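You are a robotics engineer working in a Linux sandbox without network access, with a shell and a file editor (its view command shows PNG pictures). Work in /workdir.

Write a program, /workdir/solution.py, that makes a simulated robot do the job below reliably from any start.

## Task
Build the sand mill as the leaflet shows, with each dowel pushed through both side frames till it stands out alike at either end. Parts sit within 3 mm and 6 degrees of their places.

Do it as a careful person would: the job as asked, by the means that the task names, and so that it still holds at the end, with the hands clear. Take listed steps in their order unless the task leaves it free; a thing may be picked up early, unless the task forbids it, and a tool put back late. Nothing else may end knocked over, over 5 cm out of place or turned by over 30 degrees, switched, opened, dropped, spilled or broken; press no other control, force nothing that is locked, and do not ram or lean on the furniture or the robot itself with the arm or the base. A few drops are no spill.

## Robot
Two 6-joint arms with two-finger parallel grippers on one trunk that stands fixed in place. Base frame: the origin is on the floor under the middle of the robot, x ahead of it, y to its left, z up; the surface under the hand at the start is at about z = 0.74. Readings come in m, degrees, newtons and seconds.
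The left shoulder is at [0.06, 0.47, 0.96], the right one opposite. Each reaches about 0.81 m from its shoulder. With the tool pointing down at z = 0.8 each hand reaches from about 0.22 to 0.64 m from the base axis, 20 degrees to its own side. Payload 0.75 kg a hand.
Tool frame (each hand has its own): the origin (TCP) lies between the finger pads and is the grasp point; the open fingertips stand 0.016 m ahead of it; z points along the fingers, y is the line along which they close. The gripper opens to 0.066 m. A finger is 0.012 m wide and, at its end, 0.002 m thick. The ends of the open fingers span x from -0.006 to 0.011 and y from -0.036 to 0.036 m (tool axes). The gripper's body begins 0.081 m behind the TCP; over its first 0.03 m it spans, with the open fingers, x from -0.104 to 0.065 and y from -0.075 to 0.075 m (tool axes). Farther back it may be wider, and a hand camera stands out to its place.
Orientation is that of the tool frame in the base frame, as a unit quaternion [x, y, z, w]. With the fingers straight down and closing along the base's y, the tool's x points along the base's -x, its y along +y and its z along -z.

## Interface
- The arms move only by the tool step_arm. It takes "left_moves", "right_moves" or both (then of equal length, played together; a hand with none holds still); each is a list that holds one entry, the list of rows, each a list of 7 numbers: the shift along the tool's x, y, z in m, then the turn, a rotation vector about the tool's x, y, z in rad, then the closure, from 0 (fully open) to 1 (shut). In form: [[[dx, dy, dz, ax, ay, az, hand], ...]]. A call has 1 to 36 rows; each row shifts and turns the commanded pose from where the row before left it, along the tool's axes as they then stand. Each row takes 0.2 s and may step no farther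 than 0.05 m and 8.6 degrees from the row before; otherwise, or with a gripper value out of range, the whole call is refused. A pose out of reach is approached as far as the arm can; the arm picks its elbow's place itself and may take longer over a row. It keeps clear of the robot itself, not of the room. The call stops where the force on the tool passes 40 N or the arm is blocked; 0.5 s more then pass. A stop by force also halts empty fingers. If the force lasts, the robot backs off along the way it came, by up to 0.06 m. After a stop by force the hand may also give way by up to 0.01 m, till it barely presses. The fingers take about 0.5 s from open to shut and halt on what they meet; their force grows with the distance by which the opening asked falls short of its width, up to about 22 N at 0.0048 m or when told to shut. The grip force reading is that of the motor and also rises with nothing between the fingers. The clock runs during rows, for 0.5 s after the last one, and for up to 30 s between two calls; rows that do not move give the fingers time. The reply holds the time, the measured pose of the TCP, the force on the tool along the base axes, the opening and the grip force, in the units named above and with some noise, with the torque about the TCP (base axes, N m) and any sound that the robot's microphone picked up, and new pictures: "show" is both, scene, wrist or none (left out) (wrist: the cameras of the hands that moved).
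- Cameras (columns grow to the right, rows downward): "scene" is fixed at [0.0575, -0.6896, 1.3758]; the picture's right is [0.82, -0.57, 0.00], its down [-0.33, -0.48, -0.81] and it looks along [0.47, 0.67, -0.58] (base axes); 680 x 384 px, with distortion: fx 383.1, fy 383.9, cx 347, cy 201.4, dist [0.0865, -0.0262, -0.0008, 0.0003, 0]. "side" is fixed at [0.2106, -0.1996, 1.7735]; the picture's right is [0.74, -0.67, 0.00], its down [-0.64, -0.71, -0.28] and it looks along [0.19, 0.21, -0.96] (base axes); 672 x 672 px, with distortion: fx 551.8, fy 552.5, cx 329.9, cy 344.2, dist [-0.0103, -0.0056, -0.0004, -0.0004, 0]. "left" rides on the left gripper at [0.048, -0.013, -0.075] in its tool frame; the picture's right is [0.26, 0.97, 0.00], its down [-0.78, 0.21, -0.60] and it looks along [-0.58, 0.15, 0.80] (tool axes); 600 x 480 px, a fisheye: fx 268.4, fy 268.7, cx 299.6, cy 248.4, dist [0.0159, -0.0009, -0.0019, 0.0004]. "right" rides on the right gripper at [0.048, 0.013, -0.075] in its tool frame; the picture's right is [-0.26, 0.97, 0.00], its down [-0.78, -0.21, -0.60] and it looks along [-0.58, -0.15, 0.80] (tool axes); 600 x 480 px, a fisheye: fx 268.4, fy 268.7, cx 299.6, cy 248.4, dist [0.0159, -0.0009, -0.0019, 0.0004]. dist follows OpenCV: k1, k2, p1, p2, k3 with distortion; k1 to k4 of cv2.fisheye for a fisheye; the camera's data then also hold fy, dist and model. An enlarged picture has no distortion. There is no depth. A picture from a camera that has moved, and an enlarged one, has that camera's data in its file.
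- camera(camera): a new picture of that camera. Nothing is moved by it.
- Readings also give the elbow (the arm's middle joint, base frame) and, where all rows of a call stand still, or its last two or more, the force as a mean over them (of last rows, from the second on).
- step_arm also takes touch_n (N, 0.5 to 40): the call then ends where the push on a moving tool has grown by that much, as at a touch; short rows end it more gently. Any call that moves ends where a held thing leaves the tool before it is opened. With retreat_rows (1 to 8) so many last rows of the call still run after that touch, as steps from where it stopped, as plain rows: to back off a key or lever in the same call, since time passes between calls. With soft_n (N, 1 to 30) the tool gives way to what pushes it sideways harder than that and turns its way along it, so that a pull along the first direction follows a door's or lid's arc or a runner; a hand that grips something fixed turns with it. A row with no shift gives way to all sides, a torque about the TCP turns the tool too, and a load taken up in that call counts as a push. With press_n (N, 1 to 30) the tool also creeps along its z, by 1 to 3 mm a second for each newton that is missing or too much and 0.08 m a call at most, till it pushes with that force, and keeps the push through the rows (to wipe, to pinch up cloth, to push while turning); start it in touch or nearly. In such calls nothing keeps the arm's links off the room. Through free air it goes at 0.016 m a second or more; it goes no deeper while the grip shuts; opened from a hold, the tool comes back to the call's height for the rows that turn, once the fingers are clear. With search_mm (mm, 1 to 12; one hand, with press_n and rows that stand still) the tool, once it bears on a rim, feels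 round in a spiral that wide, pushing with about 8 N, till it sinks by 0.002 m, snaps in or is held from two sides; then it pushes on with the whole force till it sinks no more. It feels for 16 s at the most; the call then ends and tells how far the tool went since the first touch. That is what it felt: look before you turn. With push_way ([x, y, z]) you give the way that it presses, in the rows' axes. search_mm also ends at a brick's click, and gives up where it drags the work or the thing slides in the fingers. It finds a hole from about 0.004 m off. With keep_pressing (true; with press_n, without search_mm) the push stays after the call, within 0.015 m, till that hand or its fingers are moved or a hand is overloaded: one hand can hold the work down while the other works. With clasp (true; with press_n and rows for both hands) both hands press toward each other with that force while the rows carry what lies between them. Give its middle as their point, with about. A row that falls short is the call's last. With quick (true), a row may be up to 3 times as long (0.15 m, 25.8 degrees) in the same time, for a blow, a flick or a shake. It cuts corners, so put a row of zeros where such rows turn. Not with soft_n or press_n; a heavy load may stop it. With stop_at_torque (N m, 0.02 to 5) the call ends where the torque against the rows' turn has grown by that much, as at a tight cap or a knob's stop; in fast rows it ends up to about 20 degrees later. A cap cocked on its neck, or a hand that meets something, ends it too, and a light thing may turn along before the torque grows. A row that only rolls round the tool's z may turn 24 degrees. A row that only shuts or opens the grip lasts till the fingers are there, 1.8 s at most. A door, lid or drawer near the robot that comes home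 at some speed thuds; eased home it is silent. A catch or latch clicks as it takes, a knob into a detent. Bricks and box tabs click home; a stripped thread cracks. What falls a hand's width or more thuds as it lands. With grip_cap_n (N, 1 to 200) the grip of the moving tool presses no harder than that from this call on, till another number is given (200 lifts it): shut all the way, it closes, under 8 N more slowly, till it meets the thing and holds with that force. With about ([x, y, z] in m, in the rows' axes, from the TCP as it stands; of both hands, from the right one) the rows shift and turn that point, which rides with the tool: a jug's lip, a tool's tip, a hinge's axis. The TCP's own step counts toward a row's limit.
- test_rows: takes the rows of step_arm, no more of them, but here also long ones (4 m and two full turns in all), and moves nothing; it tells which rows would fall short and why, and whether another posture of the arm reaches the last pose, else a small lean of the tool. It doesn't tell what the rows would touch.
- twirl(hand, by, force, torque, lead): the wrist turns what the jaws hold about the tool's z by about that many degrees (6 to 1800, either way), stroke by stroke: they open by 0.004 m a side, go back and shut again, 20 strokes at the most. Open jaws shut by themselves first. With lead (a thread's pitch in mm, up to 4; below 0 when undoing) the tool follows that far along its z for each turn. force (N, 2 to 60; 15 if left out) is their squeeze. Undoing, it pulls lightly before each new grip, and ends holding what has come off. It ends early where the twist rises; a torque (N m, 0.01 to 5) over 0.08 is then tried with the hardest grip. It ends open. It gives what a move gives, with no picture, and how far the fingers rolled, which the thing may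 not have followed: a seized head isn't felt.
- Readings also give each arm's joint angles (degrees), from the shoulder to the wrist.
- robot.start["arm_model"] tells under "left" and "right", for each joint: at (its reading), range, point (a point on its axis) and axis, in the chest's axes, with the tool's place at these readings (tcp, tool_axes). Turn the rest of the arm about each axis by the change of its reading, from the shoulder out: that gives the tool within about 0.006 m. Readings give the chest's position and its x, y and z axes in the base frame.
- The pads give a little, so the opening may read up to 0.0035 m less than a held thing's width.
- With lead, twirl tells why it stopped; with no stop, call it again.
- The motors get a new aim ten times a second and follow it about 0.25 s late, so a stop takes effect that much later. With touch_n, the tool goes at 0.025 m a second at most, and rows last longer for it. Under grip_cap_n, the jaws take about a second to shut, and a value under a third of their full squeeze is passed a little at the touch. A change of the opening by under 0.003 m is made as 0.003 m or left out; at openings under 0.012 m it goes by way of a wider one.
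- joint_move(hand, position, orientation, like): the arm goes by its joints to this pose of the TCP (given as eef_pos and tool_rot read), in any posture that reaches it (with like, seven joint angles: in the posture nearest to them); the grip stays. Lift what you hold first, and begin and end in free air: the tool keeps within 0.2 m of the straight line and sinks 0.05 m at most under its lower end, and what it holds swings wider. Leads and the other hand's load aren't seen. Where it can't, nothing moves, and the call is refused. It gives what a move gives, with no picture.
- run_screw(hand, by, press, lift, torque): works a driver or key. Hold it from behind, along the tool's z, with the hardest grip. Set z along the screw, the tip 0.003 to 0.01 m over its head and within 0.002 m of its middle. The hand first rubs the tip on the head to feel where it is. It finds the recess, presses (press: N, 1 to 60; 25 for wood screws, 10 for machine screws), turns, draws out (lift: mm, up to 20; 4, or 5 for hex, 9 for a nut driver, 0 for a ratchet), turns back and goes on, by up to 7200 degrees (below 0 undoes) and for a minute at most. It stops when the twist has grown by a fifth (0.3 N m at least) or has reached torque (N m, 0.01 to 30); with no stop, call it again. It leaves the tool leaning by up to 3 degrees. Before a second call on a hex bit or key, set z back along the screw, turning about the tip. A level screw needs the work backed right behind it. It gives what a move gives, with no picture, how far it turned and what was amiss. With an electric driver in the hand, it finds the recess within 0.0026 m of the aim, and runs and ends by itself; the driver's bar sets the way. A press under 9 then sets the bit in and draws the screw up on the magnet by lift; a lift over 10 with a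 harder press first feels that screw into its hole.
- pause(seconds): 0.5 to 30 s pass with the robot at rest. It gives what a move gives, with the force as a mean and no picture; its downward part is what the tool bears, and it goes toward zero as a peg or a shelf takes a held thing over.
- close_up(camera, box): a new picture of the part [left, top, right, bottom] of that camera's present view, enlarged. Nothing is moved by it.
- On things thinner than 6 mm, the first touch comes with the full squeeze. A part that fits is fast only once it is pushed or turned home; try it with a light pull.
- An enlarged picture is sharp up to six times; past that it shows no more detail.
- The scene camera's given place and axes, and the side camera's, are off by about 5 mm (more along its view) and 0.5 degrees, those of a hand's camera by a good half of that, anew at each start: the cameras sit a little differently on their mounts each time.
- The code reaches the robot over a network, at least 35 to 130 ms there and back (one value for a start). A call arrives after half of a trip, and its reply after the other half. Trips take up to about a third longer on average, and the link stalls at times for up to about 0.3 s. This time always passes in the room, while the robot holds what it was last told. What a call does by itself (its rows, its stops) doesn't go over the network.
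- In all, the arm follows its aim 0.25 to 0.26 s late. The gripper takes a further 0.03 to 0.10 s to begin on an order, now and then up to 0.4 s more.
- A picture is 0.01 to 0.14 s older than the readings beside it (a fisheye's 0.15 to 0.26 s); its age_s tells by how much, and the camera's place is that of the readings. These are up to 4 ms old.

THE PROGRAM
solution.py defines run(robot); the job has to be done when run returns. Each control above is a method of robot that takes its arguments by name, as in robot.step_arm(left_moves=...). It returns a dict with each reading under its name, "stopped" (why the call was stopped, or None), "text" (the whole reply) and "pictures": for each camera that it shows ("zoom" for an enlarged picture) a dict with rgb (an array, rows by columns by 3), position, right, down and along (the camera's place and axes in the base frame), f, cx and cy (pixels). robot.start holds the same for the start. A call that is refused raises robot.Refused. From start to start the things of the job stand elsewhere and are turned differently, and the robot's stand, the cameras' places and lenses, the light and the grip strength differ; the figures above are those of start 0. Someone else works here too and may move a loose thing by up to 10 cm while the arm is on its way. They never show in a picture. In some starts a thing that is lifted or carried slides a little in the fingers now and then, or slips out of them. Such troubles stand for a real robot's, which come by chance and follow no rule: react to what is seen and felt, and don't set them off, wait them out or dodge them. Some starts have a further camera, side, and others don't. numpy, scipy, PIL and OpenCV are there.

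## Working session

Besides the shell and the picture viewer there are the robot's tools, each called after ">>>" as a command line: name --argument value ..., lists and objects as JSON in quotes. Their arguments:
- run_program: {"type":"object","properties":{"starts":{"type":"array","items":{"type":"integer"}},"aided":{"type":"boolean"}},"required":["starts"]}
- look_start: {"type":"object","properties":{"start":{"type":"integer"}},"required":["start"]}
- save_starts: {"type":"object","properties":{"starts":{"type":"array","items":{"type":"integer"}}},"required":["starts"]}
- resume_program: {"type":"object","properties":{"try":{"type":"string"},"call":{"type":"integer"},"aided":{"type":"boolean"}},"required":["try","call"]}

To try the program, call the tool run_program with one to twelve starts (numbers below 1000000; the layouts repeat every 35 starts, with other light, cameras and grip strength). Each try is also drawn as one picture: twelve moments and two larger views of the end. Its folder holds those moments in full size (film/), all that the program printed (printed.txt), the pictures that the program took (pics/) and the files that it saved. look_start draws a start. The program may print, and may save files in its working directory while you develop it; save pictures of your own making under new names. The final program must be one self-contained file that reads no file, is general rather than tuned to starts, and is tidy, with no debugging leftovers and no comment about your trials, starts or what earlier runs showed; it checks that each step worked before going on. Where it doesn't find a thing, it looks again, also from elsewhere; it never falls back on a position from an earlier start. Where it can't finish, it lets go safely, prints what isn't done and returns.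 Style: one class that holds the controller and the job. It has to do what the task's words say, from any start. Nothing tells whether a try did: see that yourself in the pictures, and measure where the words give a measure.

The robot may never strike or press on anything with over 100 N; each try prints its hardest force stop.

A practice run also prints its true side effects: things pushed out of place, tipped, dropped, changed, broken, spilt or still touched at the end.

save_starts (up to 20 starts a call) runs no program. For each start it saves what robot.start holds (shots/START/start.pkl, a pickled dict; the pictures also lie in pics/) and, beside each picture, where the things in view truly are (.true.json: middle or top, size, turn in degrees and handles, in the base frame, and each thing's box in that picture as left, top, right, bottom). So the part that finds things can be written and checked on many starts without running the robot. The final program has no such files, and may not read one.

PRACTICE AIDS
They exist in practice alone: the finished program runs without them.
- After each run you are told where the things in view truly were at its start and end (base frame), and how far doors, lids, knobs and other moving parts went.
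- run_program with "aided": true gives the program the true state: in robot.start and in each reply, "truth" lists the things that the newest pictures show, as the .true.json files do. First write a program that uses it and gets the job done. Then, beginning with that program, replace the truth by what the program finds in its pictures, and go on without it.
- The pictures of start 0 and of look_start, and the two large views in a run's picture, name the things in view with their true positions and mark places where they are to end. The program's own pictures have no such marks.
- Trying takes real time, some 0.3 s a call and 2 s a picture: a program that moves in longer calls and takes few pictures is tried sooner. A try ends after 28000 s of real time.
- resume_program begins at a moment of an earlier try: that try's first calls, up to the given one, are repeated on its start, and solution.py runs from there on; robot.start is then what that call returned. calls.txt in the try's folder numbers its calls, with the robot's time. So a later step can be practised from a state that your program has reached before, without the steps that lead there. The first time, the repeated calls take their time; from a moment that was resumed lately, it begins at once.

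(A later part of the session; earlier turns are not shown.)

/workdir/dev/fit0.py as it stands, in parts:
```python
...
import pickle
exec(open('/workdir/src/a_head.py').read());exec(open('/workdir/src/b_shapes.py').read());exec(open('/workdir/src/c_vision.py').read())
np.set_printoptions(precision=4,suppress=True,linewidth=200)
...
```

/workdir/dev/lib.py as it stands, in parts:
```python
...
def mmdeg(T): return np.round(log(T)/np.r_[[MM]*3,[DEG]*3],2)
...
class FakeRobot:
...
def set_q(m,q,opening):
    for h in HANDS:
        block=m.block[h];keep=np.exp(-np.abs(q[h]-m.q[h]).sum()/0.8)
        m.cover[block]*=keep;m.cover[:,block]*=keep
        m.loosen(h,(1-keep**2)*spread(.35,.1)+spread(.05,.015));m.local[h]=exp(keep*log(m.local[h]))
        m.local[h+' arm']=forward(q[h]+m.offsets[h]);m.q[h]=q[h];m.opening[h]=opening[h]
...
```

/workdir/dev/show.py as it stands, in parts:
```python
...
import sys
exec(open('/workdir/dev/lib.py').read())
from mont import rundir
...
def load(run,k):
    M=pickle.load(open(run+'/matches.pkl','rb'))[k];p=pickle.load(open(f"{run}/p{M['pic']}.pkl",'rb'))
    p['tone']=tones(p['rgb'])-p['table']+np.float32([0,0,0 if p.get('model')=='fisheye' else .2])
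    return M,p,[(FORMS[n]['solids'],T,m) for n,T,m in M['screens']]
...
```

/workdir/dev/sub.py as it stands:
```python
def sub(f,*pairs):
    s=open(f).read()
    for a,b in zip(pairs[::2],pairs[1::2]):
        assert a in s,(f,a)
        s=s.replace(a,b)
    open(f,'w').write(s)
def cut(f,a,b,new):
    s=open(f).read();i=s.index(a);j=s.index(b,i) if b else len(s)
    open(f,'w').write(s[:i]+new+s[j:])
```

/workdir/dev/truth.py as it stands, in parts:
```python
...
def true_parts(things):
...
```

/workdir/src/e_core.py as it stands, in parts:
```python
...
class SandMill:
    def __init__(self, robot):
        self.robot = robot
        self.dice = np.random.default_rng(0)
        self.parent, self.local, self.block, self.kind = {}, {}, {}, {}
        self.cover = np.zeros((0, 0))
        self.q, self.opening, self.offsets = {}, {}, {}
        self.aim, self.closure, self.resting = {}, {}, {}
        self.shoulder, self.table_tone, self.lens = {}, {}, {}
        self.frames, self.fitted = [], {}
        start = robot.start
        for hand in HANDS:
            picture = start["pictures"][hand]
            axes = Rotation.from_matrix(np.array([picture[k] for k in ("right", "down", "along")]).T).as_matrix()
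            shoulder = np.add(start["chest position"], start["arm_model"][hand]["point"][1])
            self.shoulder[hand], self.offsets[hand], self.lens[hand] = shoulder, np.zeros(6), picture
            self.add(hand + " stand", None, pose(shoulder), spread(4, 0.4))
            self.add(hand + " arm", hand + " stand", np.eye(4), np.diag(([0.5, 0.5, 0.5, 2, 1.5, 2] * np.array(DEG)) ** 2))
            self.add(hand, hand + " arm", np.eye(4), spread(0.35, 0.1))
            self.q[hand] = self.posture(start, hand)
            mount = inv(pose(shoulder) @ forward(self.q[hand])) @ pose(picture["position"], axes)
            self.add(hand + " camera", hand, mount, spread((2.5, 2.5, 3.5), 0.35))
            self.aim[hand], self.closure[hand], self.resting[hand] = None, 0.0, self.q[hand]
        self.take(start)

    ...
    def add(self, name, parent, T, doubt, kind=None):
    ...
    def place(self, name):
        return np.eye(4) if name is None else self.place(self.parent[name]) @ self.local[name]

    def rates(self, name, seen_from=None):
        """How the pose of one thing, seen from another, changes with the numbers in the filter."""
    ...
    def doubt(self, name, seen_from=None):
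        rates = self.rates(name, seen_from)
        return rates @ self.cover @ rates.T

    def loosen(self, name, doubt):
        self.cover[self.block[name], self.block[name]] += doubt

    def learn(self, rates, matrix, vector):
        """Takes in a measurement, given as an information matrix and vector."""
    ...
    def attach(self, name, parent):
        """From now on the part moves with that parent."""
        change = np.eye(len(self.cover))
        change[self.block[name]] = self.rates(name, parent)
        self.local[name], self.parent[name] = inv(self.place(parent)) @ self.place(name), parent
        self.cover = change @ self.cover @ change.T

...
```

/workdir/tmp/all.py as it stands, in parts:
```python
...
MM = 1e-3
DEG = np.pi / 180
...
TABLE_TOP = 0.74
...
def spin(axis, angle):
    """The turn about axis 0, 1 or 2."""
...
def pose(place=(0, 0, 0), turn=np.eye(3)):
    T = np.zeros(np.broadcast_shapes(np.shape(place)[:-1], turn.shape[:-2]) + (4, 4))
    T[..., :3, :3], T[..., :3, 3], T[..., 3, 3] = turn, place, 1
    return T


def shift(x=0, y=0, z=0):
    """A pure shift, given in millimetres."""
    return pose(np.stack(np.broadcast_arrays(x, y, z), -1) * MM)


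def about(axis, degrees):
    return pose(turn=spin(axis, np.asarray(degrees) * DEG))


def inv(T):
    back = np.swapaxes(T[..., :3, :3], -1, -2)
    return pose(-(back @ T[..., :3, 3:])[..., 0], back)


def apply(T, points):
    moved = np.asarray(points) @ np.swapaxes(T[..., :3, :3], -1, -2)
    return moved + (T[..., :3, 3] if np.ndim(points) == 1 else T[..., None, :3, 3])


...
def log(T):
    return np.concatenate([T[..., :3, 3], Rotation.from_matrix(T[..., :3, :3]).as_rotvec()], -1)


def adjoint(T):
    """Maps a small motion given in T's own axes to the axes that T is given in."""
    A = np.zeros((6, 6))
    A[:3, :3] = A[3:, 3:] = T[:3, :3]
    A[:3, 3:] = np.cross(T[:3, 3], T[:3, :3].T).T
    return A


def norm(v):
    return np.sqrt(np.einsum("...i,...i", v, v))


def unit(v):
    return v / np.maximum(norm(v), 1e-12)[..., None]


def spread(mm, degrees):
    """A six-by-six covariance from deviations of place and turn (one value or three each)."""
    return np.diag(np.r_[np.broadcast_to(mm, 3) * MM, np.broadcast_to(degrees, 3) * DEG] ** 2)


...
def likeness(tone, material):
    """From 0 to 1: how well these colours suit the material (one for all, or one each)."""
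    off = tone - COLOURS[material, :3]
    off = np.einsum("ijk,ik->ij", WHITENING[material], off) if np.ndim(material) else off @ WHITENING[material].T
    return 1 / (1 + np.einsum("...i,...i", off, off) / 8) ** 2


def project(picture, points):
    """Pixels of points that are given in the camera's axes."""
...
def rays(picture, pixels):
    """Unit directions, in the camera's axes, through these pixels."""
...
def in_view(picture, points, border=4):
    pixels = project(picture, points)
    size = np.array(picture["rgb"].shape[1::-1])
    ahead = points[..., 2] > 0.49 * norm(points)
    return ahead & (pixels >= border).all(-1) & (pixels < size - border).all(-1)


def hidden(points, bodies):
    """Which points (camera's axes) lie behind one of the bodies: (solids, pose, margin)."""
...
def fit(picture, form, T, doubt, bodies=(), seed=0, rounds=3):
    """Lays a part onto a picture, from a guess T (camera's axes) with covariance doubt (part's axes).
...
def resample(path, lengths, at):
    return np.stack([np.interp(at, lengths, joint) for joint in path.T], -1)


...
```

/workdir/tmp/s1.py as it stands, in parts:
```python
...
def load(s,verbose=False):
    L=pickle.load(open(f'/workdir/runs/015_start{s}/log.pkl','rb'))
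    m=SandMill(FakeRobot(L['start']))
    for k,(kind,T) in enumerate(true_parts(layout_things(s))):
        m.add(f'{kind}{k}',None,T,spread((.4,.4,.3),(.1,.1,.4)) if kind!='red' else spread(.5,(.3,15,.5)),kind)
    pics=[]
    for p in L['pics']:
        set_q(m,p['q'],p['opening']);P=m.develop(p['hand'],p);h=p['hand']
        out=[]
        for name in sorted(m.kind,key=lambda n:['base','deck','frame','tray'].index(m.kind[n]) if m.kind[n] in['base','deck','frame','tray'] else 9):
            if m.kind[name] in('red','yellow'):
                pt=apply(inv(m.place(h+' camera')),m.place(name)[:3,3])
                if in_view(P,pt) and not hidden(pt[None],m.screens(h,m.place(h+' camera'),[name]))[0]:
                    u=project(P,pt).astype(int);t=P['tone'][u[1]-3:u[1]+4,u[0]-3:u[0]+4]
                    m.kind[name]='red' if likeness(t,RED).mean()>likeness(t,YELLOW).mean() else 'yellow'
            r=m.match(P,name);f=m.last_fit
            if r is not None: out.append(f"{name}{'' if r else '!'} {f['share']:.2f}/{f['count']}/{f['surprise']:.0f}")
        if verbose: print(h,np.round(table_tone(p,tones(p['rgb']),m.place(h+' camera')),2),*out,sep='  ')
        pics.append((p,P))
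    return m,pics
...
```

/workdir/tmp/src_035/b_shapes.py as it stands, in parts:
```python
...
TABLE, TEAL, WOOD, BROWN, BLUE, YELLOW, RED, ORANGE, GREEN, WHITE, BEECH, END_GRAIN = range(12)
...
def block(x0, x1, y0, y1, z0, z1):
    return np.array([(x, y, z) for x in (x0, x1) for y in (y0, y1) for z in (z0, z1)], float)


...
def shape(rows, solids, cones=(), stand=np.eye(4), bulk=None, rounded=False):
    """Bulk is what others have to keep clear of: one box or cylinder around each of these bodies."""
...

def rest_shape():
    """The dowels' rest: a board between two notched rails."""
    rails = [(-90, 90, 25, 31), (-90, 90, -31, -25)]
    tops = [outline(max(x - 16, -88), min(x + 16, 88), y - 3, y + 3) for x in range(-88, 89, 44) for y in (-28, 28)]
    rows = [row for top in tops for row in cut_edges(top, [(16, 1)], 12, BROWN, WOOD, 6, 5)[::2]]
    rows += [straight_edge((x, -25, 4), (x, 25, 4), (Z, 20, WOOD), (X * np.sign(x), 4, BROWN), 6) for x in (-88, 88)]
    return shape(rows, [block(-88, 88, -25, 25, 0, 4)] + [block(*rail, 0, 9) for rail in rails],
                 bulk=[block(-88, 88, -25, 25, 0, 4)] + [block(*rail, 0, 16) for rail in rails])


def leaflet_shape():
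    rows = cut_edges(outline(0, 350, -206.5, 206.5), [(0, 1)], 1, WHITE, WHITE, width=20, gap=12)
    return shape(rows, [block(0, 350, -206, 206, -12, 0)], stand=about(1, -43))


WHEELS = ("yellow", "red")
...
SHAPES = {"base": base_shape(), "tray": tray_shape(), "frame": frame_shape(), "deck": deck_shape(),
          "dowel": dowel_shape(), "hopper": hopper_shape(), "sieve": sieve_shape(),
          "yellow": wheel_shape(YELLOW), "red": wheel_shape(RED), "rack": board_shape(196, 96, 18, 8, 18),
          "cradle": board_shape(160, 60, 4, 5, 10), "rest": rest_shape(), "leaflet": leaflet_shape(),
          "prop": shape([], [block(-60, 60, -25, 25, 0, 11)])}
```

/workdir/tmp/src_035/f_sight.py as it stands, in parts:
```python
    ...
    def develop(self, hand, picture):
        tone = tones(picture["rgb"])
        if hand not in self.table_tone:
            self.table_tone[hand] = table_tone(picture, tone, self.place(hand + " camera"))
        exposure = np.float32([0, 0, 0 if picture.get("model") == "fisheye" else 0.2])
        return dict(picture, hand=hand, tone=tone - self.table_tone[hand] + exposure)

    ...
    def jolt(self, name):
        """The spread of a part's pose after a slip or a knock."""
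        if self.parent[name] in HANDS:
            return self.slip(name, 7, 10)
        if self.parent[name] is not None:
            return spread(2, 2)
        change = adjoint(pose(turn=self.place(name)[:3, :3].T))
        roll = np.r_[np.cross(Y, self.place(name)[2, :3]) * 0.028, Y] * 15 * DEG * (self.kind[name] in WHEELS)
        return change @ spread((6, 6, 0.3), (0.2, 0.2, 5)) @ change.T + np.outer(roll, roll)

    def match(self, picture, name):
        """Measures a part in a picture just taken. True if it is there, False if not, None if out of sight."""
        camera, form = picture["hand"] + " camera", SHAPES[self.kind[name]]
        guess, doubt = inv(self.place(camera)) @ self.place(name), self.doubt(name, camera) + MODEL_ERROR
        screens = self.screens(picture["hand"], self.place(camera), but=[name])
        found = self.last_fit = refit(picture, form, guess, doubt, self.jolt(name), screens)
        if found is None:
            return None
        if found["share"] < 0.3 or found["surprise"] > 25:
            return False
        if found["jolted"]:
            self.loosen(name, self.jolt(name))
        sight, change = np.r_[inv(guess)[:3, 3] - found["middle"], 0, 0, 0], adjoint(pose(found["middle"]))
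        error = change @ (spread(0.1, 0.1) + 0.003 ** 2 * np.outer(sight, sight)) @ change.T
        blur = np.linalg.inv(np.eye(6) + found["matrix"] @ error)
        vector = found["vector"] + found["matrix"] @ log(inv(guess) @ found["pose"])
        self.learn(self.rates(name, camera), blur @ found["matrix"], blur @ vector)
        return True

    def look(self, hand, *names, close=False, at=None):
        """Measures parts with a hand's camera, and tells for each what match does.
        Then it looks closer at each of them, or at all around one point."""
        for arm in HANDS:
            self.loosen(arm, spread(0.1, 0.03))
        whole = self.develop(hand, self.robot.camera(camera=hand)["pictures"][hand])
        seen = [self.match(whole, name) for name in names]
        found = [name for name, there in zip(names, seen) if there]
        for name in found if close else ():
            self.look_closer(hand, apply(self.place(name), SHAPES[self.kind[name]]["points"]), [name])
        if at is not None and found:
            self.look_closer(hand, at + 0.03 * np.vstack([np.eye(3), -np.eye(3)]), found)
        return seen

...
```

View /workdir/tmp/a.png

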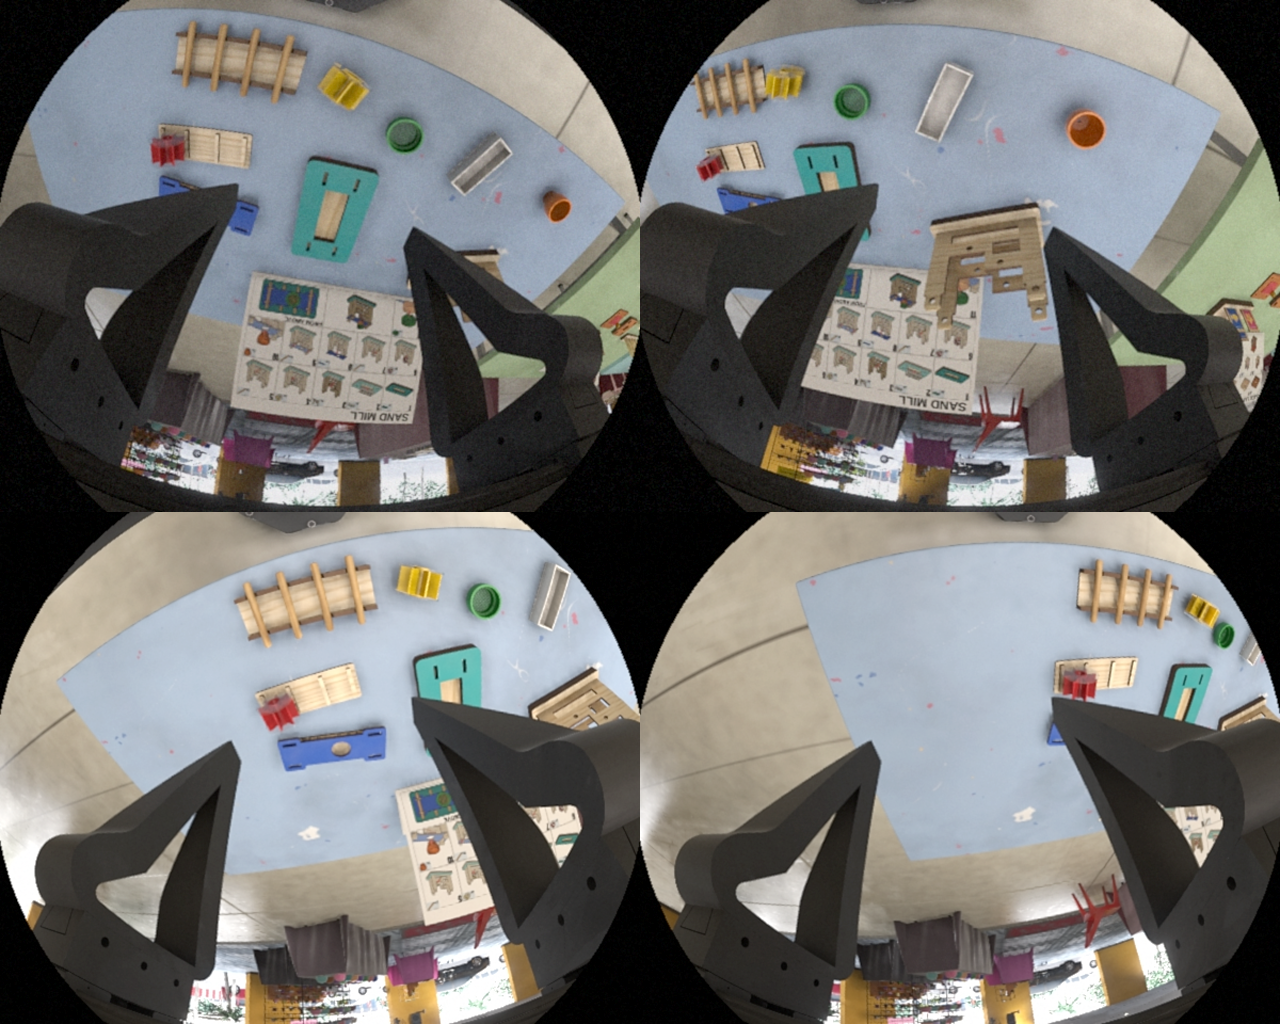

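```bash
cd /workdir && python3 - <<'E'
import sys;sys.path.insert(0,'dev')
from sub import *
cut('src/b_shapes.py','def rest_shape():','def leaflet_shape','''def rest_shape():
    """The dowels' rest: a board between two notched rails."""
    rails = [(-90, 90, 25, 31), (-90, 90, -31, -25)]
    return shape([], [block(-88, 88, -25, 25, 0, 4)] + [block(*rail, 0, 9) for rail in rails],
                 bulk=[block(-88, 88, -25, 25, 0, 4)] + [block(*rail, 0, 16) for rail in rails])


''')
open('src/c_vision2.py','w').write('''

# ---------------------------------------------------------------- finding things

def lying(*ways):
    """Poses on the table, each given as height, turn about x and the materials that show."""
    return [(shift(z=height) @ about(0, turn), materials) for height, turn, *materials in ways]


# The first of each thing's poses is the one that it is laid out in.
RESTING = {
    "base": lying((18, 0, TEAL)), "prop": lying((0, 0, BLUE)), "leaflet": lying((10, 0, WHITE)),
    "rack": lying((0, 0, WOOD, BROWN)), "rest": lying((0, 0, WOOD, BROWN, BEECH)), "cradle": lying((0, 0, WOOD)),
    "hopper": lying((0, 0, ORANGE), (44, 180, ORANGE), (21, 82, ORANGE)),
    "sieve": lying((0, 0, GREEN), (21, 180, GREEN), (27, 90, GREEN)),
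    "yellow": lying((28, 0, YELLOW), (20, 90, YELLOW)), "red": lying((28, 0, RED), (20, 90, RED)),
    "tray": lying((0, 0, WHITE), (27, 180, WHITE), (19, 90, WHITE)),
    "frame": lying((3, 90, WOOD), (3, -90, WOOD)), "deck": lying((0, 0, BLUE), (6, 180, WOOD)),
    "dowel": lying((5, 0, BEECH))}
# Holders are known by what they hold: name, kind and the poses that each may have there.
LOADS = {"rack": [(f"frame {k}", "frame", shift(0, y, 18) @ about(2, [0, 180])) for k, y in enumerate((-27, 27), 1)],
         "rest": [(f"dowel {k}", "dowel", shift([x], 0, 15)) for k, x in enumerate((-66, -22, 22, 66), 1)],
         "prop": [("deck", "deck", shift([0], 0, 12) @ about(2, [0, 180]))]}
GROUND = np.stack(np.meshgrid(np.arange(0.1, 0.95, 0.008), np.arange(-0.8, 0.8, 0.008), TABLE_TOP, indexing="ij"), -1)[:, :, 0]


def look_up(picture, image, points, otherwise):
    """The image's values at points that are given in the camera's axes."""
    seen = in_view(picture, points)
    column, row = np.moveaxis(project(picture, points) * seen[..., None] + 0.5, -1, 0).astype(int)
    return np.where(seen, image[row, column], otherwise)


def suits(picture, materials):
    return np.minimum(2 * np.max([likeness(picture["tone"], material) for material in materials], 0), 1)


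def bare_table(picture, camera):
    """The cells of the ground that a picture shows to be one piece of bare table."""
    bare = np.uint8(look_up(picture, suits(picture, [TABLE]), apply(inv(camera), GROUND), 0) > 0.6)
    labels = cv2.connectedComponents(cv2.morphologyEx(bare, cv2.MORPH_OPEN, np.ones((3, 3), np.uint8)))[1]
    sizes = np.bincount(labels.ravel(), minlength=2)[1:]
    return np.isin(labels, 1 + np.flatnonzero(sizes > sizes.max() / 4))


def within(hull, points, margin=0.0):
    return (points[..., :2] @ hull[:, :2].T + hull[:, 2] < -margin).all(-1)


def covered(picture, bodies):
    """An image of the pixels that show one of the bodies."""
    rows, columns = picture["rgb"].shape[:2]
    grid = np.stack(np.meshgrid(np.arange(2, columns, 4), np.arange(2, rows, 4)), -1)
    mask = hidden(2 * rays(picture, grid).reshape(-1, 3), bodies).reshape(grid.shape[:2])
    return cv2.resize(cv2.dilate(np.uint8(mask), np.ones((2, 2), np.uint8)), (columns, rows)) > 0


def probes(shapes, dice):
    """Points inside these shapes, and points on the table around them."""
    bodies = [apply(T, body["corners"]) for form, T in shapes for body in form["solids"]]
    areas = np.array([ConvexHull(corners).area for corners in bodies])
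    inside = np.array([dice.dirichlet(np.full(len(bodies[k]), 3 / len(bodies[k]))) @ bodies[k]
                       for k in dice.choice(len(bodies), 120, p=areas / areas.sum())])
    corners = np.vstack(bodies)
    rim = corners[ConvexHull(corners[:, :2]).vertices] * [1, 1, 0]
    rim = np.vstack([rim, rim[:1]])
    lengths = np.r_[0, np.cumsum(norm(np.diff(rim, axis=0)))]
    rim = resample(rim, lengths, np.linspace(0, lengths[-1], 40, endpoint=False))
    around = rim + 0.009 * unit(np.cross(np.roll(rim, -1, 0) - np.roll(rim, 1, 0), Z))
    return inside, dice.permutation(around)


def sightings(picture, camera, shapes, colour, table, hull, dice):
    """Places and turns on the table at which the shapes cover that colour, with table all around; the best first."""
    inside, around = probes(shapes, dice)

    def poses(tries):
        return pose(tries * [1, 1, 0] + TABLE_TOP * Z, spin(2, tries[..., 2]))

    def merit(tries, step):
        T = (inv(camera) @ poses(tries)).astype(np.float32)
        return (look_up(picture, colour, apply(T, np.float32(inside[::step])), 0.3).mean(-1)
                + 0.5 * look_up(picture, table, apply(T, np.float32(around[::step])), 0.4).mean(-1))

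    pixels = np.argwhere(colour > 0.6)[:, ::-1]
    pixels = pixels[dice.integers(len(pixels), size=20000)] if len(pixels) else pixels
    ways, points = rays(picture, pixels) @ camera[:3, :3].T, inside[dice.integers(len(inside), size=len(pixels))]
    hits = camera[:3, 3] + ways * ((TABLE_TOP + points[:, 2] - camera[2, 3]) / np.minimum(ways[:, 2], -0.1))[:, None]
    turns = dice.uniform(-np.pi, np.pi, len(hits))
    tries = np.c_[(hits - (spin(2, turns) @ points[..., None])[..., 0])[:, :2], turns]
    tries = tries[within(hull, tries, -0.02)][:5000]
    if not len(tries):
        return []
    size = np.array([1, 1, 2 * norm(around).mean()])
    tries = tries[np.argsort(-merit(tries, 3))]
    best = []
    while len(tries) and len(best) < 10:
        best.append(tries[0])
        tries = tries[norm((tries - tries[0]) * size) > size[2] / 2]
    best = np.array(best)
    for scatter in (0.15, 0.08, 0.04, 0.02):
        tries = best[:, None] + dice.normal(0, scatter * size[2], (len(best), 60, 3)) / size * (np.arange(60) > 0)[:, None]
        merits = merit(tries, 1)
        best = np.take_along_axis(tries, np.argsort(-merits)[:, :4, None], 1).mean(1)
    merits = merits.max(1)
    return [(merits[k], poses(best[k])) for k in np.argsort(-merits) if merits[k] > max(0.8, merits.max() - 0.25)]
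''')
f='src/f_sight.py'
cut(f,'        if found["share"] < 0.3 or','    def look(self','''        if found["share"] < (0.3 if np.trace(doubt[:3, :3]) < (8 * MM) ** 2 else 0.55) or found["surprise"] > 25:
            return False
        if found["jolted"]:
            self.loosen(name, self.jolt(name))
        self.absorb(name, camera, found)
        return True

    def absorb(self, name, camera, found):
        """Takes a fit into the filter, blurred by what the models may be off; a large step is taken in two."""
        sight, change = np.r_[inv(found["pose"])[:3, 3] - found["middle"], 0, 0, 0], adjoint(pose(found["middle"]))
        error = change @ (spread(0.1, 0.1) + 0.003 ** 2 * np.outer(sight, sight)) @ change.T
        blur = np.linalg.inv(np.eye(6) + found["matrix"] @ error)
        for weight in (0.03, 1):
            step = log(inv(self.place(name)) @ self.place(camera) @ found["pose"])
            if weight == 1 or norm(step[3:]) > 1.5 * DEG:
                self.learn(self.rates(name, camera), weight * blur @ found["matrix"],
                           weight * blur @ (found["vector"] + found["matrix"] @ step))

''')
open('src/f_sight2.py','w').write('''
    # ------------------------------------------------------------ searching

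    def upright(self, T, mm, degrees):
        """A spread that is given in the room's axes, in those of a thing at that pose."""
        change = adjoint(pose(turn=T[:3, :3].T))
        return change @ spread(mm, degrees) @ change.T

    def verify(self, picture, kind, poses, screens):
        """The best fit of a part's edges near one of these poses."""
        camera = self.place(picture["hand"] + " camera")
        tilt = np.sqrt(np.trace(self.doubt(picture["hand"] + " camera")[3:, 3:]) / 2) / DEG + 0.5
        if kind in WHEELS:
            poses = poses @ about(1, [0, 15, 30])
        fits = [fit(picture, SHAPES[kind], inv(camera) @ T, self.upright(T, (5, 5, 3 * tilt), (tilt, tilt, 5)), screens)
                for T in poses]
        return max(filter(None, fits), key=lambda found: found["share"], default={"share": 0, "count": 0})

    def detect(self, picture, name, kind, rests):
        """Searches a picture for a thing, or for a holder with its load, in one of these poses. True if it is found."""
        camera = picture["hand"] + " camera"
        eye = self.place(camera)
        screens, best = self.screens(picture["hand"], eye), (0,)
        members = LOADS.get(kind, [(name, kind, np.eye(4)[None])])
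        for rest, materials in rests:
            alike = [(SHAPES[other]["solids"], inv(eye) @ self.place(thing), 2 * MM) for thing, other in self.kind.items()
                     if other == "leaflet" or {*RESTING[other][0][1]} & {*materials, *[WOOD] * (BEECH in materials)}]
            colour = np.where(covered(picture, alike), 0.3, np.maximum(suits(picture, materials), 0.3 * picture["covered"]))
            shapes = [(SHAPES[part], rest @ poses[0]) for _, part, poses in members]
            shapes += [(SHAPES[kind], rest)] * (kind in LOADS)
            for merit, T in sightings(picture, eye, shapes, colour, picture["table"], picture["hull"], self.dice)[:5]:
                placed = [(form["solids"], inv(eye) @ T @ local, 0.3 * MM) for form, local in shapes]
                fits = [self.verify(picture, part, T @ rest @ poses, screens + placed[:k] + placed[k + 1:])
                        for k, (_, part, poses) in enumerate(members)]
                share = np.mean([found["share"] * min(1, found["count"] / 40) for found in fits])
                say('   sighting',name,'%.2f %.2f'%(merit,share),[f['count'] for f in fits],mmdeg(T)[[0,1,5]])
                if share > 0.5 and share + merit > best[0]:
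                    best = (share + merit, T @ rest, fits)
        if not best[0]:
            return False
        _, T, fits = best
        loose = kind in (*WHEELS, "leaflet") or len(rests) > 1
        self.add(name, None, T, self.upright(T, (50, 50, 0.4 + 3 * loose), (0.15 + 3 * loose,) * 2 + (30,)), kind)
        for (member, part, poses), found in zip(members, fits):
            if found["share"] < 0.4:
                continue
            if kind in LOADS:
                local = poses[np.argmax((inv(T @ poses) @ eye @ found["pose"])[:, 0, 0])]
                self.add(member, name, local, spread((0.7, 1.5, 0.5), 0.6), part)
            elif kind in WHEELS:
                self.local[name] = T @ about(1, log(inv(T) @ eye @ found["pose"])[4] / DEG)
                self.loosen(name, spread(0, (0, 10, 0)))
            self.absorb(member, camera, found)
            self.attach(member, None)
        return True

    def scan(self, hand, wanted, known=()):
        """Takes a picture, measures the known things in it, and searches it for the wanted (name, kind, poses)."""
        picture = self.develop(hand, self.robot.camera(camera=hand)["pictures"][hand])
        for name in known:
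            self.match(picture, name)
        camera = self.place(hand + " camera")
        bare = bare_table(picture, camera)
        if bare.sum() < 100:
            return
        picture["hull"] = ConvexHull(GROUND[bare | self.bare][:, :2]).equations
        for name, kind, rests in wanted:
            if name not in self.kind:
                picture["covered"] = covered(picture, self.screens(hand, self.place(hand + " camera")))
                picture["table"] = np.where(picture["covered"], 0.6, suits(picture, [TABLE]))
                self.detect(picture, name, kind, rests)
        if np.trace(self.doubt(hand + " camera")[3:5, 3:5]) < (0.7 * DEG) ** 2:
            self.bare |= bare_table(picture, self.place(hand + " camera"))
''')
sub('src/e_core.py','''        self.frames, self.fitted = [], {}
''','''        self.frames, self.fitted = [], {}
        self.bare = np.zeros(GROUND.shape[:2], bool)
''')
cut(f,'        change = adjoint(pose(turn=self.place(name)[:3, :3].T))','    def match(','''        roll = np.r_[np.cross(Y, self.place(name)[2, :3]) * 0.028, Y] * 15 * DEG * (self.kind[name] in WHEELS)
        return self.upright(self.place(name), (6, 6, 0.3), (0.2, 0.2, 5)) + np.outer(roll, roll)

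''')
E
cat > tmp/d1.py <<'E'
import sys
A=sys.argv[1:]
exec(open('/workdir/dev/lib.py').read())
np.set_printoptions(precision=1)
V='v' in A
def say(*a):
    if V: print(*a)
class Cam:
    def camera(s,camera): return {'pictures':{camera:s.p}}
ORDER=["base","prop","leaflet","rack","rest","hopper","sieve","yellow","red","tray","cradle"]
for s in [int(a) for a in A if a.isdigit()]:
    L=pickle.load(open(f'/workdir/runs/015_start{s}/log.pkl','rb'));m=SandMill(FakeRobot(L['start']));m.robot=Cam();t=time.process_time();when={}
    for k in(0,4,3,7,1,5,2,6):
        p=L['pics'][k];set_q(m,p['q'],p['opening']);m.robot.p=p;say('PIC',k)
        known=[n for kind in("base","deck","frame","tray","cradle","hopper","sieve","dowel","yellow","red") for n in m.kind if m.kind[n]==kind]
        m.scan(p['hand'],[(n,n,RESTING[n][:1]) for n in ORDER],known)
        for n in m.kind: when.setdefault(n,k)
        if len(m.kind)==18 and k!=0: break
    P=true_parts(layout_things(s));out=[]
    for n,kind in m.kind.items():
        c=[inv(T)@m.place(n) for k,T in P if k==kind.replace('yellow','red')]
        if not c: 
            if kind=='leaflet': out.append(f"leaflet@{when[n]} {mmdeg(m.place(n))[[0,1,2,3,4,5]].round()}")
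            continue
        D=min(c,key=lambda D:norm(D[:3,3]));e=norm(D[:3,3])/MM;ax=np.degrees(np.arccos(min(1,abs(D[1,1]) if kind not in('frame','deck') else D[1,1]))) if kind not in('hopper','sieve') else 0
        if e>7 or ax>3 or when[n] not in(0,4): out.append(f"{n}@{when[n]} {e:.0f}mm {ax:.0f}d")
    print(s,len(m.kind),'%.0fs'%(time.process_time()-t),[n for n in ORDER if n not in m.kind],*out,'edge %.3f'%GROUND[m.bare][:,0].min() if m.bare.any() else None)
E
python3 tmp/d1.py 5 v | head -60
```

```text
PIC 0
   sighting base 1.19 0.87 [287] [595.9 125.3   3.4]
   sighting base 1.18 0.87 [287] [ 598.2  125.2 -177. ]
   sighting base 1.17 0.87 [287] [ 595.6  125.3 -177.4]
   sighting base 1.02 0.87 [287] [ 593.5  120.1 -158.1]
   sighting base 0.98 0.13 [288] [592.9 126.   29.6]
   sighting prop 0.98 0.19 [150] [647.3 -34.9 173. ]
   sighting prop 0.97 0.24 [142] [662.5 -48.2 -31.4]
   sighting prop 0.97 0.25 [145] [654.6 -35.9 -16.1]
   sighting prop 0.96 0.19 [152] [649.5 -32.8 179.6]
   sighting prop 0.94 0.09 [185] [636.6 -33.2  26.8]
   sighting leaflet 1.19 0.00 [0] [ 893.9  215.7 -115.3]
   sighting leaflet 1.15 0.00 [0] [ 985.8  183.7 -164.7]
   sighting leaflet 1.11 0.00 [0] [958.8 134.3 156.1]
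   sighting leaflet 1.09 0.57 [122] [734.4 155.4  -9.3]
   sighting leaflet 1.06 0.60 [73] [970.  189.7 107.3]
   sighting rack 1.28 0.00 [0, 0] [ 819.  -557.    98.4]
   sighting rack 1.27 0.00 [0, 0] [ 809.6 -553.1  -65.9]
   sighting rack 1.27 0.00 [0, 0] [ 805.3 -523.2 -163.3]
   sighting rack 1.27 0.00 [0, 0] [ 807.  -525.8   80.2]
   sighting rack 1.26 0.00 [0, 0] [ 822.5 -515.5  138.9]
   sighting rest 1.50 0.61 [112, 97, 20, 18] [369.2 -65.8 -92.5]
   sighting rest 1.50 0.62 [18, 20, 95, 112] [369.8 -64.6  87.7]
   sighting rest 1.39 0.55 [18, 20, 85, 95] [371.4 -67.2  77.2]
   sighting rest 1.29 0.00 [0, 0, 0, 0] [627.2 495.4  64. ]
   sighting rest 1.28 0.00 [0, 0, 0, 0] [627.3 500.7  52.1]
   sighting hopper 1.33 0.76 [73] [404.3 499.   16. ]
   sighting hopper 1.33 0.77 [74] [405.9 497.8 147. ]
   sighting hopper 1.33 0.74 [71] [406.4 497.6 120.8]
   sighting hopper 1.32 0.76 [73] [406.2 499.  -58.7]
   sighting hopper 1.32 0.75 [74] [ 404.5  498.3 -124.9]
   sighting sieve 1.45 0.96 [52] [ 412.2  196.4 -127.8]
   sighting sieve 1.44 0.78 [50] [410.8 197.5 168.8]
   sighting sieve 1.44 0.96 [54] [412.2 196.5  49.2]
   sighting sieve 1.44 0.96 [52] [ 412.6  195.4 -155.6]
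   sighting sieve 1.44 0.74 [49] [412.3 196.4  82.7]
   sighting yellow 1.42 0.77 [96] [366.6  93.7  65.6]
   sighting yellow 1.40 0.72 [96] [ 366.9   94.1 -109. ]
   sighting yellow 1.34 0.69 [100] [362.5  94.2  83.4]
   sighting yellow 1.32 0.65 [103] [360.6  83.4 -48.3]
   sighting yellow 1.32 0.39 [97] [357.   87.  125.8]
   sighting red 1.17 0.80 [114] [ 489.7 -147.4   89.7]
   sighting red 1.14 0.48 [95] [ 489.5 -159.2  142.8]
   sighting red 1.14 0.80 [114] [ 490.6 -147.3  -90.4]
   sighting red 1.13 0.45 [112] [ 491.4 -154.5  174.2]
   sighting red 1.13 0.79 [114] [ 489.1 -148.9  -81. ]
   sighting tray 1.31 0.70 [93] [405.  335.4 157.7]
   sighting tray 1.31 0.69 [93] [405.6 337.7 -23.4]
   sighting tray 1.29 0.69 [93] [403.5 336.5 150.9]
   sighting tray 1.20 0.70 [100] [405.  341.8 -40.2]
   sighting tray 1.18 0.47 [128] [ 417.5  335.4 -172.2]
   sighting cradle 1.35 0.88 [63] [496.2 -96.6  89.2]
   sighting cradle 1.33 0.88 [63] [498.6 -91.4  86.9]
   sighting cradle 1.32 0.60 [65] [496.1 -86.5 -93. ]
   sighting cradle 1.23 0.00 [0] [ 621.8 -563.9  135.6]
   sighting cradle 1.22 0.88 [63] [485.5 -93.9  65.9]
PIC 4
   sighting prop 1.28 0.90 [263] [621.1 -95.3  86.5]
   sighting prop 1.28 0.91 [262] [620.9 -95.7 -96.1]
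   sighting prop 1.15 0.91 [261] [ 621.4 -103.8   94.3]
```

```bash
cd /workdir && wc -l src/*.py dev/*.py && df -h . | tail -1 && ls runs
```

```text
    85 src/a_head.py
   222 src/b_shapes.py
   280 src/c_vision.py
   106 src/c_vision2.py
   173 src/d_arm.py
    72 src/d_holds.py
   228 src/e_core.py
   115 src/f_sight.py
    73 src/f_sight2.py
   116 src/g_plan.py
   150 src/h_handle.py
   394 src/i_job.py
     6 dev/build.py
   105 dev/cal.py
    16 dev/fit0.py
   101 dev/harness.py
   101 dev/kin.py
    35 dev/lib.py
    15 dev/mont.py
    14 dev/ortho.py
    15 dev/show.py
     9 dev/sub.py
    13 dev/truth.py
    25 dev/x_cal.py
    31 dev/x_job.py
    18 dev/x_servo.py
    24 dev/x_survey.py
    29 dev/x_t.py
  2571 total
/dev/vda        252G  3.6G   78G   5% /
003_start0
005_start0
006_start1
007_start1
008_start1
009_start0
009_start19
009_start7
010_start0
010_start19
011_start0
012_start0
013_start0
014_start0
015_start0
015_start1
015_start10
015_start11
015_start2
015_start3
015_start4
015_start5
015_start6
015_start7
015_start8
015_start9
016_start3
017_start3
018_start3
018_start8
019_start3
030_start3
030_start43
032_start38
032_start73
035_start38
035_start73
```

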